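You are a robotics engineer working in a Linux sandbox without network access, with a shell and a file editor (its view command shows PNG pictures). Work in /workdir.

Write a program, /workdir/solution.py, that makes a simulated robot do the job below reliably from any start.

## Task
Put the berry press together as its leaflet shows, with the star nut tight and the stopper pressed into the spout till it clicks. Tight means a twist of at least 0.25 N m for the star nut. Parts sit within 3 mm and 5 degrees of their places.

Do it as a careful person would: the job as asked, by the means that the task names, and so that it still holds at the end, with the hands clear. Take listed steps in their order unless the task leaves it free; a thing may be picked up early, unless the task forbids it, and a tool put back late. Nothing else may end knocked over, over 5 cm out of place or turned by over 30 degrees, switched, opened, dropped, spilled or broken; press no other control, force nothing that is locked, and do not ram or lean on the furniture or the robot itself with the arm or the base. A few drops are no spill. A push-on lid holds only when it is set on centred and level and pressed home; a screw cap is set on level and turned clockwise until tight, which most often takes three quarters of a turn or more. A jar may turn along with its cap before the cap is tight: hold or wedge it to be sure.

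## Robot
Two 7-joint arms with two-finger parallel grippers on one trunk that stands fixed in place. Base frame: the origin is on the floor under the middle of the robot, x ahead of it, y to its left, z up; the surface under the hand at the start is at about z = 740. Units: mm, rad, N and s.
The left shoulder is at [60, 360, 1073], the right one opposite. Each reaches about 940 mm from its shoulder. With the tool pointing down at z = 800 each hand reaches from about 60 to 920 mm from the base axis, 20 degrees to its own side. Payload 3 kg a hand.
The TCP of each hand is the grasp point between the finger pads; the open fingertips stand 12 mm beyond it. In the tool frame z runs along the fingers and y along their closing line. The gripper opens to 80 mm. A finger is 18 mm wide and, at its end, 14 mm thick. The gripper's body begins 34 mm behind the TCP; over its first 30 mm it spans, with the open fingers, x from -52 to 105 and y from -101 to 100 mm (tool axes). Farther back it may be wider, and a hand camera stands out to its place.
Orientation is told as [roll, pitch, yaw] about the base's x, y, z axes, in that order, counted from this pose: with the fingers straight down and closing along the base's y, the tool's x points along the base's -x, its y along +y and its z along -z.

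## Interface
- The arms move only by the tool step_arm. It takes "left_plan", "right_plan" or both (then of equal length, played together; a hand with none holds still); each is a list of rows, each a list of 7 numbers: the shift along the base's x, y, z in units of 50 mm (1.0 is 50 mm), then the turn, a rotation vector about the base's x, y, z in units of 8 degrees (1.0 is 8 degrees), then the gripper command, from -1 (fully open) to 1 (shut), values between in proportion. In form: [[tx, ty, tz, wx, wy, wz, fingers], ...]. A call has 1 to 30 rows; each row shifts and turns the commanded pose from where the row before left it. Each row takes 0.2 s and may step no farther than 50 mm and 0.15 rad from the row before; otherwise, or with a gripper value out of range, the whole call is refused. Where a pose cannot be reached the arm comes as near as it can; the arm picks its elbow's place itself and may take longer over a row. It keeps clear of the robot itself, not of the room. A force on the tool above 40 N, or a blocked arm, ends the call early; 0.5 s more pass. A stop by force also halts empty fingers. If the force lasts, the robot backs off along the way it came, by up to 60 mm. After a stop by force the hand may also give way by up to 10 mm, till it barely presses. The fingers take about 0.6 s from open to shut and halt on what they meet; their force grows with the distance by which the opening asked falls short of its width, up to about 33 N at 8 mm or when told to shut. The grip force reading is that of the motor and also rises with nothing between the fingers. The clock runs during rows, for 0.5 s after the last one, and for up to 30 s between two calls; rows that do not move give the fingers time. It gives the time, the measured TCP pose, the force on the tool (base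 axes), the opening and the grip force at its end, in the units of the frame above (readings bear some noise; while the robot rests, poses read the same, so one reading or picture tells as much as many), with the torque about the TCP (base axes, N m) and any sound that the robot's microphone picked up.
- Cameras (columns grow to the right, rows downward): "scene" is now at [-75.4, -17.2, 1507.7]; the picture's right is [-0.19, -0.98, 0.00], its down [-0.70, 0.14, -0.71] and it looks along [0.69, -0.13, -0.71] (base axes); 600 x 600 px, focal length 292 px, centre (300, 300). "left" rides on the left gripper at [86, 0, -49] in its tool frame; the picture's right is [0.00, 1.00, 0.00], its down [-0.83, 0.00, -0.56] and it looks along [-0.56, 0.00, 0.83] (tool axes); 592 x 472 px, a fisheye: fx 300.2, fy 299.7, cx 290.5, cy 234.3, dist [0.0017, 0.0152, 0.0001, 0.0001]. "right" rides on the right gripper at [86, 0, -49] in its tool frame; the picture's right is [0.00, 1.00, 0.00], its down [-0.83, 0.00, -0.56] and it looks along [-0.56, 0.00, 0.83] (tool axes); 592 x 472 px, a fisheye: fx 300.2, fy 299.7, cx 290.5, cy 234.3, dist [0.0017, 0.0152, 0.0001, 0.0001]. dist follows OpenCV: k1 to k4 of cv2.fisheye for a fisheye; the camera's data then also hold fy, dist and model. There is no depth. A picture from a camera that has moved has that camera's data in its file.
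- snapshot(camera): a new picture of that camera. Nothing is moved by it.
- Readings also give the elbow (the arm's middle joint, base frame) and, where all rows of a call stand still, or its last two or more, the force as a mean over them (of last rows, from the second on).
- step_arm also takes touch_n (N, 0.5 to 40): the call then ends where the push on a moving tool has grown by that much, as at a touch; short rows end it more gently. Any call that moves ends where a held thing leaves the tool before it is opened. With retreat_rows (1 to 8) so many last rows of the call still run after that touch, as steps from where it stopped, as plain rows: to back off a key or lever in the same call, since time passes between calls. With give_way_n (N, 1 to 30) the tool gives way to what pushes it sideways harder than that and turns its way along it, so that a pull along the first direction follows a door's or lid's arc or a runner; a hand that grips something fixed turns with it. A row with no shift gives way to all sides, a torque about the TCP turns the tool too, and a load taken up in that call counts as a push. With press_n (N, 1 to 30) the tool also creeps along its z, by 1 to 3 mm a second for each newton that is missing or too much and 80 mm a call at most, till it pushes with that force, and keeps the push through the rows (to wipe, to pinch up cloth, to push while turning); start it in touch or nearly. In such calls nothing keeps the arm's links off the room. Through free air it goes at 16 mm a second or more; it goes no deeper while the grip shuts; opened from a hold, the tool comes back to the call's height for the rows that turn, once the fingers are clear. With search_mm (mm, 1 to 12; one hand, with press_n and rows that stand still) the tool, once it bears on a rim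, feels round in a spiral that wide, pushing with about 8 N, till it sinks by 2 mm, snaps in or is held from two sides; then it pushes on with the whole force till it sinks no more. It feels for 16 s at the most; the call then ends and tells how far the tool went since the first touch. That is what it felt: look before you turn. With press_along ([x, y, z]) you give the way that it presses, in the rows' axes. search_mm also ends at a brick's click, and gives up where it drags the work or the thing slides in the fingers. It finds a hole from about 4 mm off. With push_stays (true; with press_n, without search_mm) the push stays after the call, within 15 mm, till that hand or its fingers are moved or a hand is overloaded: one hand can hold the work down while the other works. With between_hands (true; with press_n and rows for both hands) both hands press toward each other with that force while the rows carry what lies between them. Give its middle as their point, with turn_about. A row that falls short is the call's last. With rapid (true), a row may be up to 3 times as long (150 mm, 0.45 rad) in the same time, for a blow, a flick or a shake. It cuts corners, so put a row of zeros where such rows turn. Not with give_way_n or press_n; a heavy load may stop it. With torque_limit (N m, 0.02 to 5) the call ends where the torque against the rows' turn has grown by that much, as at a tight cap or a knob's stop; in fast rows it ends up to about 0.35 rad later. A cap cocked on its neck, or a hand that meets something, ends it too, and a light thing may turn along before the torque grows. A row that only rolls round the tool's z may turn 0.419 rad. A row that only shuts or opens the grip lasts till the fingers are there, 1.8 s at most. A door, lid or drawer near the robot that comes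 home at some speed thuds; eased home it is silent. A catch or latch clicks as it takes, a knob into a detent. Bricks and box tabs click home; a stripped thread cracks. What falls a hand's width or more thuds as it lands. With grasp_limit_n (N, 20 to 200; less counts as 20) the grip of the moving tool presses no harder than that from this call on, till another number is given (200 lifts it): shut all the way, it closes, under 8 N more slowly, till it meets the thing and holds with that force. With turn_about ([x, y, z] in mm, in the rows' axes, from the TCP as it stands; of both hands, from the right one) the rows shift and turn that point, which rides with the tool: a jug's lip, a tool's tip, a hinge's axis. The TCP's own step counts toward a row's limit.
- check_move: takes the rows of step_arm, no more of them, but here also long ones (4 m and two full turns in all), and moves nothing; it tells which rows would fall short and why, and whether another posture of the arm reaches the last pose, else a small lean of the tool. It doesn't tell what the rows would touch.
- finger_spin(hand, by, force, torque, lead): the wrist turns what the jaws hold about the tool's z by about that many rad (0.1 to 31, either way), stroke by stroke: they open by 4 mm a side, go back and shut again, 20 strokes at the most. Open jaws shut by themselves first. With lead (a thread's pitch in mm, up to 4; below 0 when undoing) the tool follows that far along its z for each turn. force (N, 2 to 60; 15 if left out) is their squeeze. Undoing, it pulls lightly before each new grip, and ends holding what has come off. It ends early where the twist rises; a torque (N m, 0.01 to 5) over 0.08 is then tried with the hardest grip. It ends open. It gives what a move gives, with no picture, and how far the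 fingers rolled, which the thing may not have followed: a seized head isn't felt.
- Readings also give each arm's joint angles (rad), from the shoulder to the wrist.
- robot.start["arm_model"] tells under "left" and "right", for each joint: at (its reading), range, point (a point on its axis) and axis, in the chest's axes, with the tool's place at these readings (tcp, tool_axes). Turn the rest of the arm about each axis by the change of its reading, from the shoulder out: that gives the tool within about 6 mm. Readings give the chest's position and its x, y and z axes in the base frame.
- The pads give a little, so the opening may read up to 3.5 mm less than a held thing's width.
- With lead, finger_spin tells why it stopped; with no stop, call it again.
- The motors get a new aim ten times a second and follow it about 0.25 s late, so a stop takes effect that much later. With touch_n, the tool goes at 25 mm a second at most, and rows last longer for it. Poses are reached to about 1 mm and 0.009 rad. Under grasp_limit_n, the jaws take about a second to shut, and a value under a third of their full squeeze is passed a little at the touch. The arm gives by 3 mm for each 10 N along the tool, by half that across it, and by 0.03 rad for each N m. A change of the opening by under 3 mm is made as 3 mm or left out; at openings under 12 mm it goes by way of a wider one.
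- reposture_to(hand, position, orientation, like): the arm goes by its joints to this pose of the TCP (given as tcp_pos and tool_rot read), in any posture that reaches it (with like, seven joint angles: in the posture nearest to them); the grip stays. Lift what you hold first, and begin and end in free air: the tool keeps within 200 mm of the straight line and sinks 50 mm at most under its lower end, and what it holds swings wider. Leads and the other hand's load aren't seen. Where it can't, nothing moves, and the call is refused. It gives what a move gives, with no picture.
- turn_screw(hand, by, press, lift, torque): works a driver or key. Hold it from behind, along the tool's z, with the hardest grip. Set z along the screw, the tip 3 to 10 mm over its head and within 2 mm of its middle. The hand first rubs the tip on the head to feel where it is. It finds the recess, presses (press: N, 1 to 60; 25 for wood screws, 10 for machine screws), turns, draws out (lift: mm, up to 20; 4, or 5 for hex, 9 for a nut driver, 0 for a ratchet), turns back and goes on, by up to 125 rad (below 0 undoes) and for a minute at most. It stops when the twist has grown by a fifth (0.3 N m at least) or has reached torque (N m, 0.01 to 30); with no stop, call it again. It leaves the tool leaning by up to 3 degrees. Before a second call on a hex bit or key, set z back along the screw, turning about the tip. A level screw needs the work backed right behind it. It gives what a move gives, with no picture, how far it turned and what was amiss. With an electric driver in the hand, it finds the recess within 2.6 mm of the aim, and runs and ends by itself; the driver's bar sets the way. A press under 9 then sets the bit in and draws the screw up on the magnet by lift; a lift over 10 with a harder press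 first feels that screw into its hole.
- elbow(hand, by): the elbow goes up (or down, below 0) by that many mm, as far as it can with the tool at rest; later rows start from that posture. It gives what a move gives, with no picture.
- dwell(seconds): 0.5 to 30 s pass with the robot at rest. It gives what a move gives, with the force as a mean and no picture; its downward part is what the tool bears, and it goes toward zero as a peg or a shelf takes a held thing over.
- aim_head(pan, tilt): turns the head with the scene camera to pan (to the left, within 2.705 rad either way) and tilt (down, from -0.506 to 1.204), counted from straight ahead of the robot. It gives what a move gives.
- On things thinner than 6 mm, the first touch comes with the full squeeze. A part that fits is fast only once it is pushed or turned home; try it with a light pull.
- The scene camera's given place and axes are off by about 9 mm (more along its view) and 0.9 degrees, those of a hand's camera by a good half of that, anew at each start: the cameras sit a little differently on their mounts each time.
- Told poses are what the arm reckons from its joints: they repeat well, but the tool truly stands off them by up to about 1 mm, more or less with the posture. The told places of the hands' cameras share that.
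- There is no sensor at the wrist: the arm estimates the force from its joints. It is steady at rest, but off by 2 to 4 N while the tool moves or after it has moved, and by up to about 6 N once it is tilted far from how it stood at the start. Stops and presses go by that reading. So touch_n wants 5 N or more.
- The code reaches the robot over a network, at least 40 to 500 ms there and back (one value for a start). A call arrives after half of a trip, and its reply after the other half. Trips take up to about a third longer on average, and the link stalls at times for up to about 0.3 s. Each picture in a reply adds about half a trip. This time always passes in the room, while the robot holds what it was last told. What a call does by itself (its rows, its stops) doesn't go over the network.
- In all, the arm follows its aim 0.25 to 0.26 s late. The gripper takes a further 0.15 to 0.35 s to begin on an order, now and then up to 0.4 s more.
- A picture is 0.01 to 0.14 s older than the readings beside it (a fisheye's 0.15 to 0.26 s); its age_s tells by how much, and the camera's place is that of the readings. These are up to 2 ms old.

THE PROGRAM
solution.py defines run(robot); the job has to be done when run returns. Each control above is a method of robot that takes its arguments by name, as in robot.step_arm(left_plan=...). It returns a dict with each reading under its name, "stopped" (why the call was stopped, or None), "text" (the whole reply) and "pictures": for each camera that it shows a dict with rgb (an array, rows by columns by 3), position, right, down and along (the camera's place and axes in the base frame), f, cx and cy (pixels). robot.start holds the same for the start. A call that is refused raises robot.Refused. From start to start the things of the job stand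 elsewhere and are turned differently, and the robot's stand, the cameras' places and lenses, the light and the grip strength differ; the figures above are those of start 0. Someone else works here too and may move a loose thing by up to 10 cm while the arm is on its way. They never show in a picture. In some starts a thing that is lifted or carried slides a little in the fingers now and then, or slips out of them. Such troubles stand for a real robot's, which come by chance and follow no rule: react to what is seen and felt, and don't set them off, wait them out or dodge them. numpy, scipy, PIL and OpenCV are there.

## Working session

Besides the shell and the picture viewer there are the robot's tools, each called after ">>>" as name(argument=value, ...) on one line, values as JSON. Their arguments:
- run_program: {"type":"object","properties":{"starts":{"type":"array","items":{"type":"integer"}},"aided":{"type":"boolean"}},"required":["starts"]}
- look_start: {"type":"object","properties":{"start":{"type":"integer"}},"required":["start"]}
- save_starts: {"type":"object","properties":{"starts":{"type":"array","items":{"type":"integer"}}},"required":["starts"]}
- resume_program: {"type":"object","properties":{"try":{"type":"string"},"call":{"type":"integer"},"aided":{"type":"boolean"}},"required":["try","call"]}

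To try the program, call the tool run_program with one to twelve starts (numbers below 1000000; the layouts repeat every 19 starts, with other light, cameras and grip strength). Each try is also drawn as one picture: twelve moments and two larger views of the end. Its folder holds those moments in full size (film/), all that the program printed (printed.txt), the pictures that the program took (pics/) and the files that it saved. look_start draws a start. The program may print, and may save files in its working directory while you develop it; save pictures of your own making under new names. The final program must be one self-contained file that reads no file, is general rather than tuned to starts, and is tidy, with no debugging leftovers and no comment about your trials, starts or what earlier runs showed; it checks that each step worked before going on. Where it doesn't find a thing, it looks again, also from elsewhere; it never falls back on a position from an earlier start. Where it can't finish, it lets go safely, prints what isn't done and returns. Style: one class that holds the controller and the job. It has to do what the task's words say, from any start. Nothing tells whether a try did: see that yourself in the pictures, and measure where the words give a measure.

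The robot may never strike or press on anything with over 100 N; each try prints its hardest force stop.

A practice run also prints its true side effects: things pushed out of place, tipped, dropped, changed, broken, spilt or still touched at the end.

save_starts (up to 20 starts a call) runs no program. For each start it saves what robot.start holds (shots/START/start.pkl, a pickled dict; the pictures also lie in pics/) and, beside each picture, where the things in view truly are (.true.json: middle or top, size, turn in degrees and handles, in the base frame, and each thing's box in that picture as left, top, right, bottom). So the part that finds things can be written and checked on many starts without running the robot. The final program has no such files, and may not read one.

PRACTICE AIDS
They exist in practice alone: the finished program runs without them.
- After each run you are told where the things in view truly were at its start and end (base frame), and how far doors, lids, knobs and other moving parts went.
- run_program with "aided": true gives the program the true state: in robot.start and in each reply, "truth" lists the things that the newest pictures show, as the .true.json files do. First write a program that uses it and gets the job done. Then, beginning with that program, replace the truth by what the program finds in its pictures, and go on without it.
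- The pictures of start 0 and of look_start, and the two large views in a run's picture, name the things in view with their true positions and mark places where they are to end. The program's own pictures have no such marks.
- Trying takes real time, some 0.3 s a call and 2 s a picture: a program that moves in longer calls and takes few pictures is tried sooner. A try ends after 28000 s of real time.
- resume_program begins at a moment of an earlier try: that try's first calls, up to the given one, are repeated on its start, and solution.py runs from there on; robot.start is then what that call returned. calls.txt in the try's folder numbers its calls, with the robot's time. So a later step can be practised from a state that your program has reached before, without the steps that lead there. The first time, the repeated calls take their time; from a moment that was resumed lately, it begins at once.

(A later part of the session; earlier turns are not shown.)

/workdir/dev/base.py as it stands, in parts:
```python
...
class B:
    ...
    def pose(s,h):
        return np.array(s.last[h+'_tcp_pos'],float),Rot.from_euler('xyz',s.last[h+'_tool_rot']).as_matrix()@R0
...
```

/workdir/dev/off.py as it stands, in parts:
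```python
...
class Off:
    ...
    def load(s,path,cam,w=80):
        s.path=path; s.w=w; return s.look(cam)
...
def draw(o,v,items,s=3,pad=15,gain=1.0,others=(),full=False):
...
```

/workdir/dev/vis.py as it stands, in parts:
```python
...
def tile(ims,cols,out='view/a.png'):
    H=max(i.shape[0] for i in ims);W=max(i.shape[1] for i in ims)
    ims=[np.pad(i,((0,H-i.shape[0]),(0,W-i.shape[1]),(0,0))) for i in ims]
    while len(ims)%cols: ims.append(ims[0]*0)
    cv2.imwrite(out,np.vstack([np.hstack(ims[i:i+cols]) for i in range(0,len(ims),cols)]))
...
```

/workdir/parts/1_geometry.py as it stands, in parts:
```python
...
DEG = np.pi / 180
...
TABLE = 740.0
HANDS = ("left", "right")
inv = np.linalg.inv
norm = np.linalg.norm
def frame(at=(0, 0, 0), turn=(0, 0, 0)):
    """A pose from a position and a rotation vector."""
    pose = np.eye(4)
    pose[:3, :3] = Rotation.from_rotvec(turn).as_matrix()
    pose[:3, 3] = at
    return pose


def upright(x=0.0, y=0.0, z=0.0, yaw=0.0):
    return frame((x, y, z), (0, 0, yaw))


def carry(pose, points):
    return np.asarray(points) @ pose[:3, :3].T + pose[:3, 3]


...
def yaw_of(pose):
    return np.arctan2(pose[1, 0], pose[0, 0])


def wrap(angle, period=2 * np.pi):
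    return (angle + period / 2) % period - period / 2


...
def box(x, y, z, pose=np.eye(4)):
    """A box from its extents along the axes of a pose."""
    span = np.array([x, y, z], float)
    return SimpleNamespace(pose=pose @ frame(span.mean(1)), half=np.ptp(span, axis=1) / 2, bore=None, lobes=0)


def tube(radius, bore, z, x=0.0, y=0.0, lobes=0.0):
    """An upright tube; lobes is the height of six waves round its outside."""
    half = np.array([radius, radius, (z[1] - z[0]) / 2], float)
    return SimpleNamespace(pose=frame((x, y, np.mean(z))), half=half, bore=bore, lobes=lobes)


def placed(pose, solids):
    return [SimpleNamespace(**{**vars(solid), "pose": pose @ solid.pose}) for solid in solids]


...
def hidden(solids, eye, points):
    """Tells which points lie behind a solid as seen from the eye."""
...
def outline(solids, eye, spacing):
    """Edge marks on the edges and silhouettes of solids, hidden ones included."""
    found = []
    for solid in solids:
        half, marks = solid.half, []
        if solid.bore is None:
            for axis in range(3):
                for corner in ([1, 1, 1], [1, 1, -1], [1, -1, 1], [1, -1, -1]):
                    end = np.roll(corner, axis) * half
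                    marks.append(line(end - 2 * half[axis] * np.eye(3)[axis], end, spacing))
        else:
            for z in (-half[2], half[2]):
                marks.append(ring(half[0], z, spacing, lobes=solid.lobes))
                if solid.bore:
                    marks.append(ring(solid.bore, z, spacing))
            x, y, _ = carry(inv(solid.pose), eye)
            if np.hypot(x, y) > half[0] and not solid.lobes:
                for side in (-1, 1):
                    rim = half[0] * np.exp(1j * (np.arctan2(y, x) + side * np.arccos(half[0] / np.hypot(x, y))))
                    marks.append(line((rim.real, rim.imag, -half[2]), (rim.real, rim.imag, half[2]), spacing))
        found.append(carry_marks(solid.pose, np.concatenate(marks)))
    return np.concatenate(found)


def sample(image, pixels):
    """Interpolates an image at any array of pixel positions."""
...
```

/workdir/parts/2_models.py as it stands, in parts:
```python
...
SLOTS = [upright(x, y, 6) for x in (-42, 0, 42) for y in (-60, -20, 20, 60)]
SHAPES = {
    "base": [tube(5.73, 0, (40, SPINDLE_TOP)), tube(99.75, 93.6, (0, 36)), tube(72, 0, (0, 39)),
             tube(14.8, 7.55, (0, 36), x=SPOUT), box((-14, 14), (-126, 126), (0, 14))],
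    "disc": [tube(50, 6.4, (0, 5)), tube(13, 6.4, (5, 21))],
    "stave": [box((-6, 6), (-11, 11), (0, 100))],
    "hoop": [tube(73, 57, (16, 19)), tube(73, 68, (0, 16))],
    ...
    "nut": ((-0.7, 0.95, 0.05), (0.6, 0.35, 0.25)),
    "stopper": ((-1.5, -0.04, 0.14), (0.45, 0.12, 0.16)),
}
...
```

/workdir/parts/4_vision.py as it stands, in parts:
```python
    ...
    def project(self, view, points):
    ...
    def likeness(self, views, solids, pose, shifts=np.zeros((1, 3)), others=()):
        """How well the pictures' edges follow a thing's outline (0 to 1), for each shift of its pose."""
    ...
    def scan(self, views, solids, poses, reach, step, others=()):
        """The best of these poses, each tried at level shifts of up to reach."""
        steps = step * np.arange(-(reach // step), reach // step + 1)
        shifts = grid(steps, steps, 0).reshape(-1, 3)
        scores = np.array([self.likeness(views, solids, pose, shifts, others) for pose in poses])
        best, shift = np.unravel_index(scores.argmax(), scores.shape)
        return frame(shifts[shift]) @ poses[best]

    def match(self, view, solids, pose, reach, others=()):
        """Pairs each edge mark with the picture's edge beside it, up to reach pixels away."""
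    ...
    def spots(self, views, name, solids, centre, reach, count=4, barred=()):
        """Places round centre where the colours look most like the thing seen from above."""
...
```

View /workdir/view/a.png

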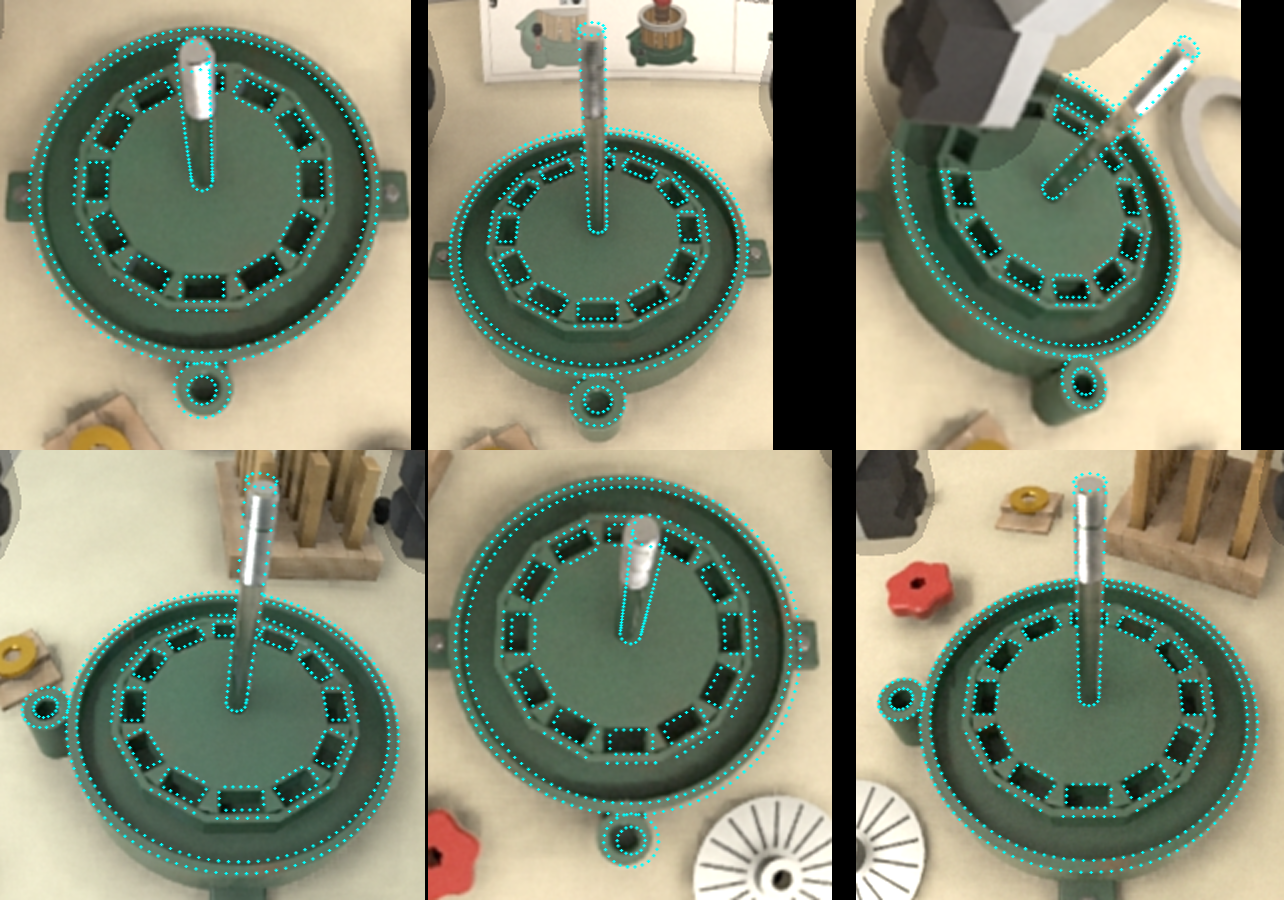

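```bash
cd /workdir
cat > dev/dims.py <<'E'
from off import *
from scipy.optimize import least_squares
cal=pickle.load(open('dev/cal1.pkl','rb'))
def dims(o,vs,mk,p0,pose,reaches=(6,4,3,2,1.5,1.5),others=(),tag='',fixed=()):
    x=np.r_[pose[0],pose[1],pose[2],p0].astype(float); x0=x.copy()
    P=lambda x:upright(x[0],x[1],TABLE,x[2]*DEG)
    for reach in reaches:
        so=mk(*x[3:]); J=[];R=[];W=[]
        for v in vs:
            eye=carry(inv(P(x)),o.eye(v)[:3,3]); sp=max(2.03,norm(eye)/90)
            m=outline(so,eye,sp); keep=(sample(v.mask,o.project(v,carry(P(x),m[:,:3])))>.9)&~hidden([*so,*placed(inv(P(x)),others)],eye,m[:,:3])
            if not keep.any(): continue
            o.marks=lambda *a:m[keep]; pr=o.match(v,so,P(x),reach); del o.marks
            def e(x):
                mm=outline(mk(*x[3:]),eye,sp)
                if len(mm)!=len(m): return None
                return ((o.project(v,carry(P(x),mm[keep,:3]))-pr.pixels)*pr.across).sum(1)
            r=e(x); j=[]
            for d in np.eye(len(x)):
                a=e(x+d*1e-4)
                j.append((a-r)/1e-4 if a is not None else (r-e(x-d*1e-4))/1e-4)
            J.append(np.transpose(j));R.append(r);W.append(pr.weight)
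        J,R,W=map(np.concatenate,(J,R,W)); dx=np.zeros(len(x)); pr=np.full(len(x),0.05)
        for k in fixed: pr[k]=1e6
        for _ in range(8):
            w=W/(1+(3*(R+J@dx)/reach)**2); dx=-np.linalg.solve(J.T@(J*w[:,None])+np.diag(pr),J.T@(w*R)+pr*(x-x0))
        x=x+dx
    print(tag,x[:3],x[3:],'med',np.median(abs(R[W>.5])).round(2),'like',o.likeness(vs,mk(*x[3:]),P(x),others=others))
    return [draw(o,v,[(mk(*x[3:]),P(x))],s=300,pad=20,others=others) for v in vs[:2]]
def mko(s=0):
    o=Off()
    for h in HANDS: o.bench,o.mount[h]=cal[s,h]
    return o
if __name__=='__main__':
    o=mko(); L=lambda h,*a:[o.load('runs/%s_start0/%s.png'%(n[:3],n[4:]),h,w) for n,w in a]
    ims=[]
    ims+=dims(o,L('right',('008/d0',46),('008/d1',46),('003/disc0',80),('003/disc1',80)),lambda a,b,c,d,e:[tube(a,6.4,(0,b)),tube(c,e,(b,d))],(50,5,13,21,6.4),(462,-236.4,0),tag='disc')
    ims+=dims(o,L('right',('011/p0',50),('003/pl0',80),('003/pl1',80)),lambda a,b,c,d,e:[tube(a,6.4,(0,b)),tube(c,e,(b,d))],(48.7,12,17,52,6.4),(440.5,-449.6,0),tag='plunger')
    ims+=dims(o,L('right',('011/a0',64),('003/sp0',80),('003/sp1',80)),lambda a,b,c:[tube(a,c,(0,b))],(23,22,7.5),(664.8,-431.5,0),tag='spacer')
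    ims+=dims(o,L('right',('010/h0',32),('010/h1',32),('003/hoop0',80),('003/hoop1',80)),lambda a,b,c,d,e:[tube(a,b,(d,c)),tube(a,e,(0,d))],(73,57,19,16,68),(662.5,-252.4,0),tag='hoop')
    ims+=dims(o,L('left',('012/w0',52),('003/wash0',80),('003/wash1',80)),lambda a,b,c,d,e,f,g,h,i:[tube(a,b,(d,c)),box((-e,e),(-f,f),(0,g)),box((-i,i),(-h,h),(g,d))],(18,6.6,20,15,24,30,5,11,24),(497.5,183.7,-10),tag='washer')
    ims+=dims(o,L('left',('012/n2',52),('013/n1',70),('013/n0',70),('012/n0',52),('003/nut0',80),('003/nut1',80)),lambda a,b,c,d,e,f:[tube(a,b,(c,d),lobes=e),tube(f,6,(0,c))],(24.7,6.4,13,25.5,2.2,14),(402.5,254.3,22),tag='nut')
    ims+=dims(o,L('left',('014/s1',40),('014/s0',40),('003/stop0',80),('003/stop1',80)),lambda a,b,c,d:[tube(a,0,(b,c)),tube(d,0,(0,b))],(11,10,26,6.5),(441.6,53.4,0),tag='stopper')
    ims+=dims(o,L('left',('012/n0',52),('012/n1',52),('009/s11a',21),('009/s11b',21)),lambda a,b,c:[box((-a,a),(-b,b),(0,c))],(66,90,24),(672,193,-8.2),tag='rack',reaches=(9,8,6,4,3,2))
    tile(ims,6)
E
python3 dev/dims.py
```

```text
disc [ 462.04 -236.39   -0.14] [49.91  5.18 13.01 21.18  6.46] med 0.23 like [0.67]
plunger [ 440.55 -449.61   -0.01] [48.61 12.8  16.9  52.56  6.41] med 0.19 like [0.71]
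spacer [ 665.13 -431.6     0.04] [22.92 22.04  8.39] med 0.43 like [0.74]
hoop [ 662.54 -252.41    0.26] [72.87 56.84 19.17 16.15 71.67] med 0.22 like [0.71]
washer [497.83 183.68  -5.41] [17.91  7.47 19.79 14.45 24.67 29.59  5.55 10.82 25.13] med 0.45 like [0.67]
nut [402.52 254.35  17.95] [23.97  6.14 11.87 25.8   2.05 12.05] med 0.45 like [0.58]
stopper [442.04  53.18   0.01] [10.99 11.31 24.39  5.58] med 0.28 like [0.61]
rack [671.13 192.55  -8.36] [66.61 83.8  26.36] med 0.27 like [0.68]
```

View /workdir/view/a.png

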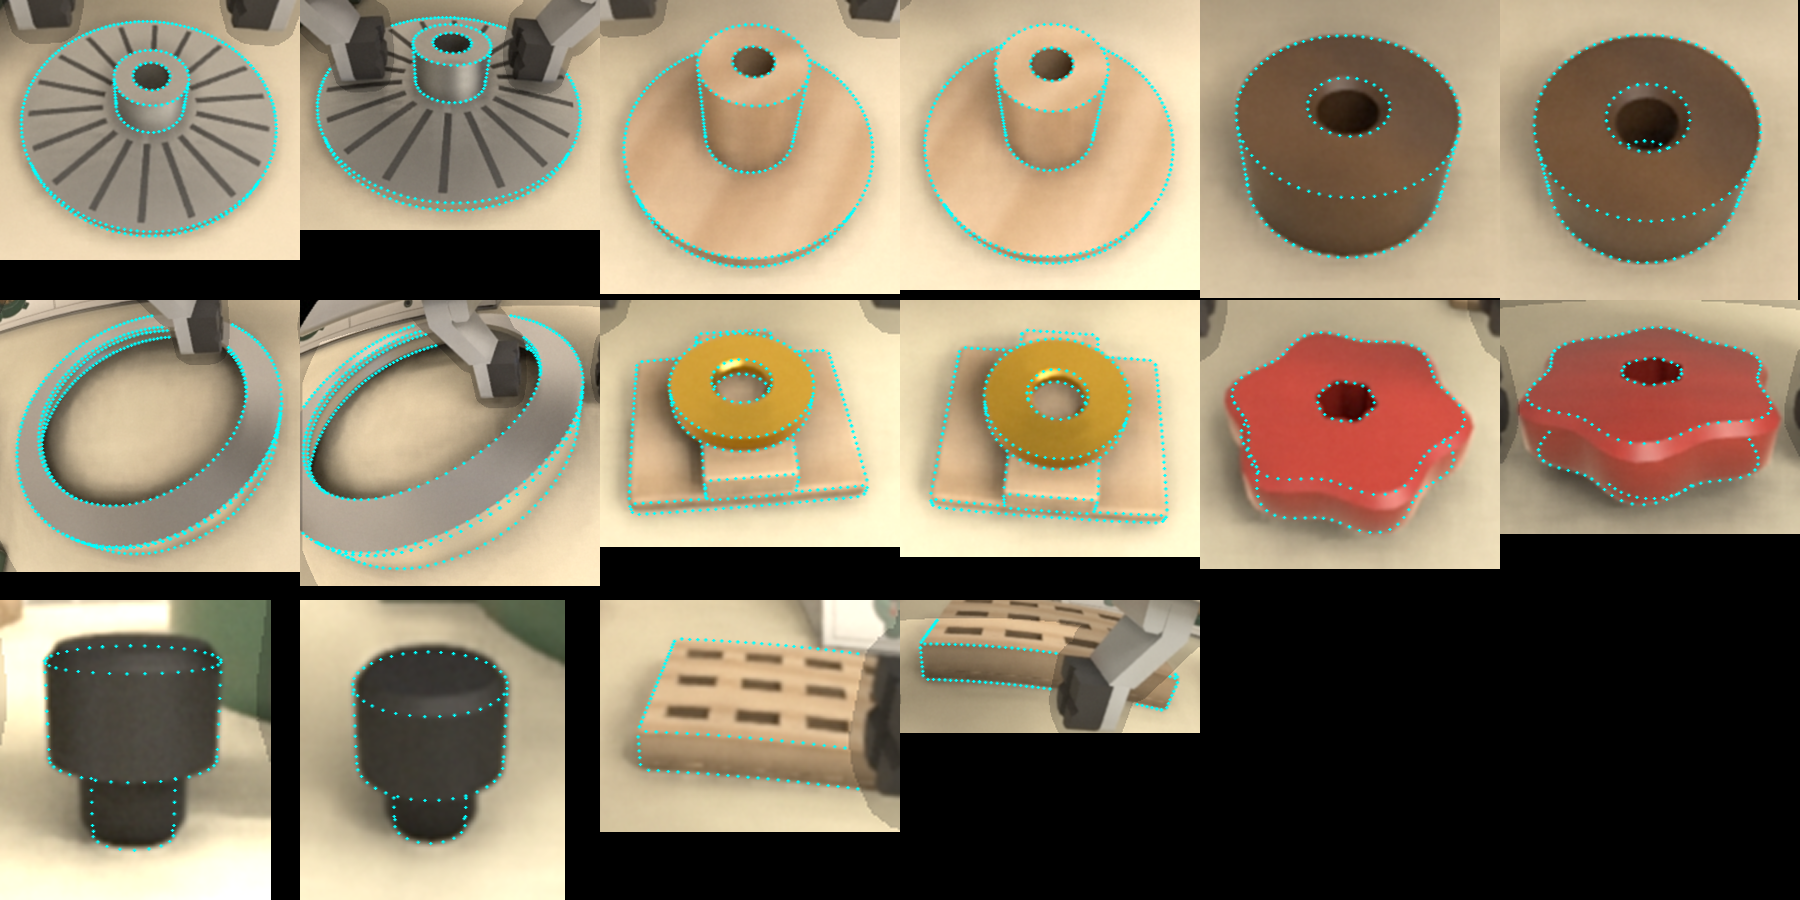

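```bash
cd /workdir; cat > dev/u3.py <<'E'
from dims import *
o=mko(); L=lambda h,*a:[o.load('runs/%s_start0/%s.png'%(n[:3],n[4:]),h,w) for n,w in a]
ims=[]
ims+=dims(o,L('left',('012/n2',52),('013/n1',70),('013/n0',70),('012/n0',52),('003/nut0',80),('003/nut1',80)),lambda a,b,c,d,e,f,g:[tube(a,b,(c,g),lobes=e),tube(f,b,(g,d),lobes=e),tube(12,6,(0,c))],(25,6.2,12.5,25.8,2.1,23.4,24.2),(402.5,254.3,18),tag='nut',reaches=(2,1.5,1.5,1.5))
ims+=dims(o,L('left',('014/s1',40),('014/s0',40),('003/stop0',80),('003/stop1',80)),lambda a,b,c,d,e,f,g,h:[tube(a,0,(b,c)),tube(e,0,(c,f)),tube(d,0,(g,b)),tube(h,0,(0,g))],(11,11,24.4,7,9.4,26,2.5,5.6),(442,53.2,0),tag='stopper',reaches=(3,2,1.5,1.5))
tile(ims,4,'view/b.png')
vs=L('left',('007/left_s0',80),('007/left_s1',80),('007/left_c2',80),('003/nut0',80))[:3]+L('right',('007/right_s0',80),('007/right_s1',80),('007/right_c2',80),('011/f0',64),('012/f3',44))
mk=lambda a,b,c,d,e:[box((0,2),(-a,a),(0,b),frame((e,0,0),turn=(0,c*DEG,0))),box((0,d),(-a,a),(0,3))]
dims(o,vs,mk,(208,297,20,194,2),(795,-59,0),tag='leaflet',reaches=(8,6,6,4,3,2))
P=upright(795,-59,TABLE)
tile([draw(o,v,[(mk(208,297,20,194,2),P)],s=1,full=True) for v in vs[:2]+vs[4:]],3)
E
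python3 dev/u3.py
```

```text
nut [402.57 254.36  17.85] [23.98  6.12 11.73 25.78  2.03 23.92 25.78] med 0.42 like [0.62]
stopper [442.08  53.18   0.01] [11.   11.3  24.29  7.04  9.49 26.4   1.3   5.49] med 0.28 like [0.58]
leaflet [794.62 -59.13  -0.18] [208.97 297.01  27.37 210.28  -0.06] med 0.58 like [0.57]
```

View /workdir/view/a.png

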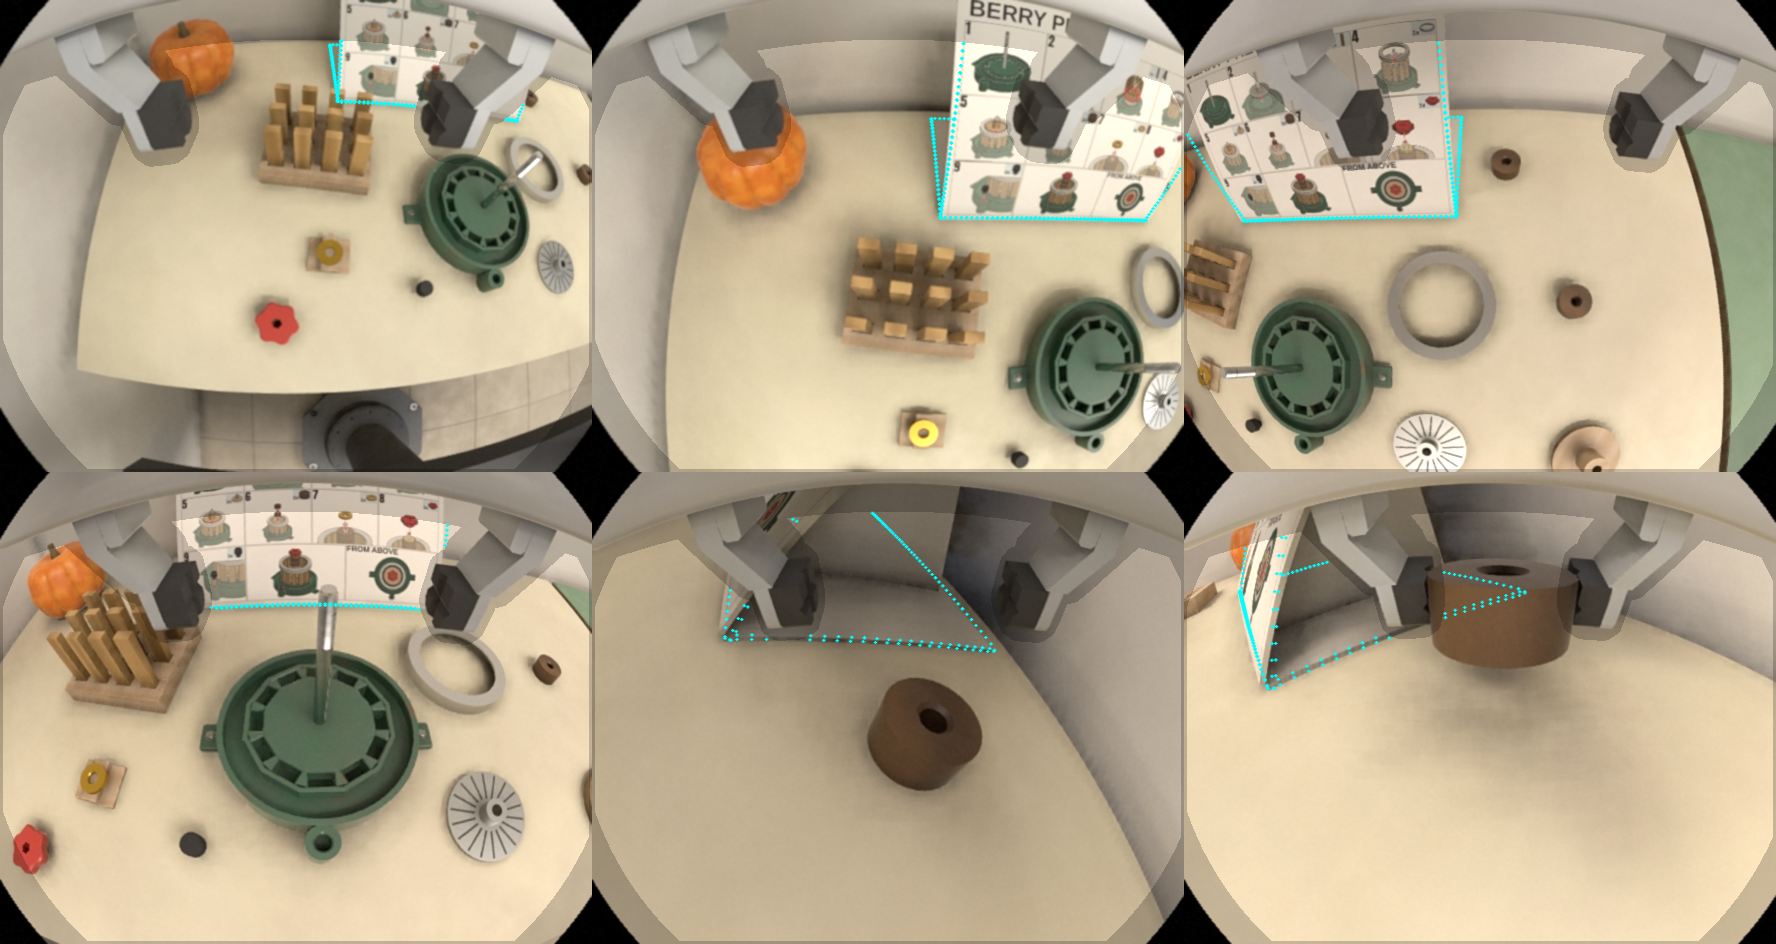

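```bash
cd /workdir; python3 - <<'E'
import re
p='parts/2_models.py'; s=open(p).read()
a=s.index('    "disc": [tube'); b=s.index('}\n# Mean')
s=s[:a]+'''    "disc": [tube(49.9, 6.4, (0, 5.1)), tube(13, 6.4, (5.1, 21.1))],
    "stave": [box((-6, 6), (-11, 11), (0, 100))],
    "hoop": [tube(72.9, 56.9, (16.1, 19.1)), tube(72.9, 69, (0, 16.1))],
    "plunger": [tube(48.6, 6.4, (0, 12.5)), tube(16.9, 6.4, (12.5, 52.3))],
    "spacer": [tube(22.9, 8.4, (0, 22)), tube(18, 6.4, (2, 20))],
    "washer": [tube(17.9, 7.3, (0, 5.2))],
    "nut": [tube(24, 6.1, (11.7, 25.8), lobes=2), tube(12, 6.1, (0, 11.7))],
    "stopper": [tube(11, 0, (11.3, 24.3)), tube(9.5, 0, (24.3, 26.3)), tube(7, 0, (1.3, 11.3))],
    "rack": [box((-66.5, 66.5), (-84, 84), (0, 26.2))],
    "block": [box((-25, 25), (-29.7, 29.7), (0, 5.5)), box((-25, 25), (-11, 11), (5.5, 14.6))],
    "leaflet": [box((0, 3), (-209, 209), (0, 297), frame(turn=(0, 28 * DEG, 0))), box((0, 200), (-209, 209), (0, 3))],
    "pumpkin": [tube(90, 0, (0, 110)), tube(25, 0, (110, 165))],
'''+s[b:]
s=s.replace('''    "stopper": ((-1.5''','''    "pumpkin": ((-0.7, 0.7, -0.5), (0.5, 0.2, 0.25)),
    "stopper": ((-1.5''')
open(p,'w').write(s)
p='parts/1_geometry.py'; s=open(p).read()
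s=s.replace("            for axis in range(3):\n","            for axis in np.flatnonzero(half > 1.5):\n")
open(p,'w').write(s)
E
cat > dev/u4.py <<'E'
from dims import *
ims=[]
for s in range(10):
    o=mko(s); d='runs/007_start%d/'%s; t=time.time(); T=json.load(open(f'shots/{s}/pics/000_scene.true.json'))['things']
    vs=[o.load(d+h+'_%s.png'%k,h) for h in HANDS for k in ('s0','s1')]; B=o.bench; items=[(SHAPES['base'],B)]; others=placed(B,SHAPES['base'])
    p=o.scan(vs,SHAPES['leaflet'],[B@upright(240,0,0,a*DEG) for a in range(-10,11,1)],45,3,others); p=o.fit(vs,SHAPES['leaflet'],p,(5,5,0,0,0,2))
    line_='%d leaf %s %.2f'%(s,xyz(inv(B)@p)[[0,1,3]].round(),o.likeness(vs,SHAPES['leaflet'],p)[0]); items.append((SHAPES['leaflet'],p)); others+=placed(p,SHAPES['leaflet'])
    C=carry(B,(95,0,0)); R=(340,630)
    sp=o.spots(vs,'pumpkin',SHAPES['pumpkin'],C,R,1,others); p=frame(sp[0][0]); line_+=' pump %s %.2f'%(xyz(inv(B)@p)[:2].round(),sp[0][1]); items.append((SHAPES['pumpkin'],p)); others+=placed(p,SHAPES['pumpkin'])
    sp=o.spots(vs,'stave',[tube(70,0,(0,70))],C,R,1,others); caps=[box((-6,6),(-11,11),(99,100),q) for q in SLOTS]
    near=sorted(vs,key=lambda v:norm(v.told[:3,3]-sp[0][0]))[:2]
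    p=o.scan(near,caps+SHAPES['rack'],[upright(*sp[0][0],a*DEG) for a in range(-90,90,4)],33,3)
    full=SHAPES['rack']+[x for q in SLOTS for x in placed(q,SHAPES['stave'])]
    p=o.fit(near,full,p,(3,3,0,0,0,3),(3,2,1.5)); S=np.array([t['centre'][:2] for t in T if t['name']=='oak stave'])
    line_+=' rack spot %s %.2f err %s %.1f q %.2f'%((sp[0][0][:2]-S.mean(0)).round(),sp[0][1],p[:2,3]-S.mean(0),wrap(yaw_of(p)/DEG-T[0]['yaw']-90,180),o.likeness(near,full,p)[0]); items.append((full,p)); others+=placed(p,full)
    print(line_)
    line_='  '
    for n in 'hoop disc plunger nut spacer washer stopper'.split():
        res=[]; so=SHAPES[n]
        if n=='washer': so=placed(frame((0,0,14.6)),so)
        for c,ti in o.spots(vs,n,so,C,R,4,others):
            near=sorted(vs,key=lambda v:norm(v.told[:3,3]-c))[:2]
            p=o.scan(near,so,[upright(*c,a*DEG) for a in (range(0,60,10) if n=='nut' else [0])],12,1.5,others); p=o.fit(near,so,p,(3,3,0,0,0,5*(n=='nut')),(2,1.5),others)
            res.append((o.likeness(near,so,p,others=others)[0],ti,p))
        res.sort(key=lambda r:-r[0]*r[1]); line_+=' '+n[:4]+':'+','.join('%d/%d'%(100*a,100*b) for a,b,_ in res)
        for r in res[:2 if n=='spacer' else 1]: items.append((so,r[2])); others+=placed(r[2],so)
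    print(line_,round(time.time()-t,1))
    if s in (1,2,8): ims+=[draw(o,vs[k],items,s=1,full=True) for k in (1,3)]+[draw(o,vs[0],items,s=1,full=True)]
tile(ims,3)
E
python3 dev/u4.py
```

```text
0 leaf [235.  -1.   0.] 0.66 pump [281. 474.] 0.24 rack spot [ 9. 21.] 0.16 err [-1.12 -0.63] -0.2 q 0.53
   hoop:69/67,8/13,6/17,1/15 disc:68/65 plun:64/71,21/16 nut:71/90 spac:72/82,73/55,42/10,7/10 wash:79/67 stop:69/64,3/20,2/23,0/21 10.3
1 leaf [224. -44.   0.] 0.37 pump [265. 465.] 0.17 rack spot [ 2. 23.] 0.16 err [-0.42 -1.44] 0.6 q 0.55
   hoop:65/77,10/12,5/19,5/12 disc:63/63,10/17,6/21 plun:65/63,22/18 nut:51/81 spac:72/76,71/64,5/10,0/13 wash:72/48 stop:59/44,4/30,4/21,4/16 9.1
2 leaf [218.  36.  -4.] 0.70 pump [284. 471.] 0.18 rack spot [-3. 23.] 0.17 err [ 1.92 -0.73] -0.3 q 0.49
   hoop:67/78,9/16,11/11,0/15 disc:63/60,-1/15 plun:45/78,21/16 nut:56/61 spac:68/78,65/72,46/12 wash:78/39 stop:65/54,12/15,13/13,2/13 8.3
3 leaf [234.   9.  -2.] 0.74 pump [280. 471.] 0.25 rack spot [-12. -24.] 0.16 err [ 0.74 -0.17] -0.4 q 0.51
   hoop:70/80,5/19,3/14,0/13 disc:67/67 plun:60/73,20/18 nut:54/84 spac:67/74,75/66,35/10 wash:68/62 stop:65/61,27/20,5/20,4/16 11.1
4 leaf [223.  14.   1.] 0.65 pump [286. 471.] 0.23 rack spot [16. 18.] 0.16 err [ 1.03 -1.68] -0.4 q 0.52
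   hoop:73/72,6/16,4/15,0/10 disc:65/63 plun:60/72,19/15 nut:53/63 spac:73/82,76/58,0/17 wash:72/68 stop:77/67,19/12,6/17,4/18 7.7
5 leaf [231. -42.  -1.] 0.37 pump [279. 471.] 0.22 rack spot [10. 25.] 0.17 err [0.06 0.23] 0.5 q 0.57
   hoop:73/81,16/19,5/10,4/10 disc:63/52,10/19,12/12,2/25 plun:68/69,19/18,6/10 nut:59/88 spac:71/62,74/57,7/10,0/19 wash:78/66 stop:71/65,18/21,7/21,5/20 10.1
6 leaf [214. -48.  -1.] 0.38 pump [283. 471.] 0.25 rack spot [ 3. 27.] 0.17 err [0.54 0.21] 0.0 q 0.56
   hoop:64/76,8/19,9/12,1/13 disc:52/69,0/10 plun:55/75,21/15 nut:56/87 spac:72/76,72/53,27/12,0/10 wash:66/73 stop:69/63,15/26,5/17,0/22 11.2
7 leaf [235.  -1.   0.] 0.65 pump [282. 474.] 0.27 rack spot [-0. 13.] 0.17 err [ 0.15 -1.78] -0.0 q 0.56
   hoop:62/75,10/18,8/13,1/12 disc:57/69 plun:58/67,18/15 nut:49/82 spac:69/82,55/59,42/11,9/13 wash:76/51 stop:64/70,17/19,10/11,4/15 10.3
8 leaf [203.  20.  -5.] 0.73 pump [286. 474.] 0.29 rack spot [-1. 28.] 0.17 err [ 0.57 -0.5 ] 0.3 q 0.51
   hoop:70/79,14/16,8/16,3/17 disc:74/66,6/10,4/13 plun:66/66,24/15,0/10 nut:59/82 spac:71/62,68/52,30/16,0/12 wash:65/77 stop:66/75,15/32,23/19,8/15 7.0
9 leaf [235.  -0.  -0.] 0.72 pump [283. 474.] 0.25 rack spot [ 1. 25.] 0.15 err [ 0.45 -0.43] -0.2 q 0.58
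   hoop:71/67,6/17,2/13,0/13 disc:64/68 plun:61/66,18/17 nut:62/84 spac:69/66,73/52,6/12,0/17 wash:71/52 stop:75/72,15/14,0/20,0/13 9.6
```

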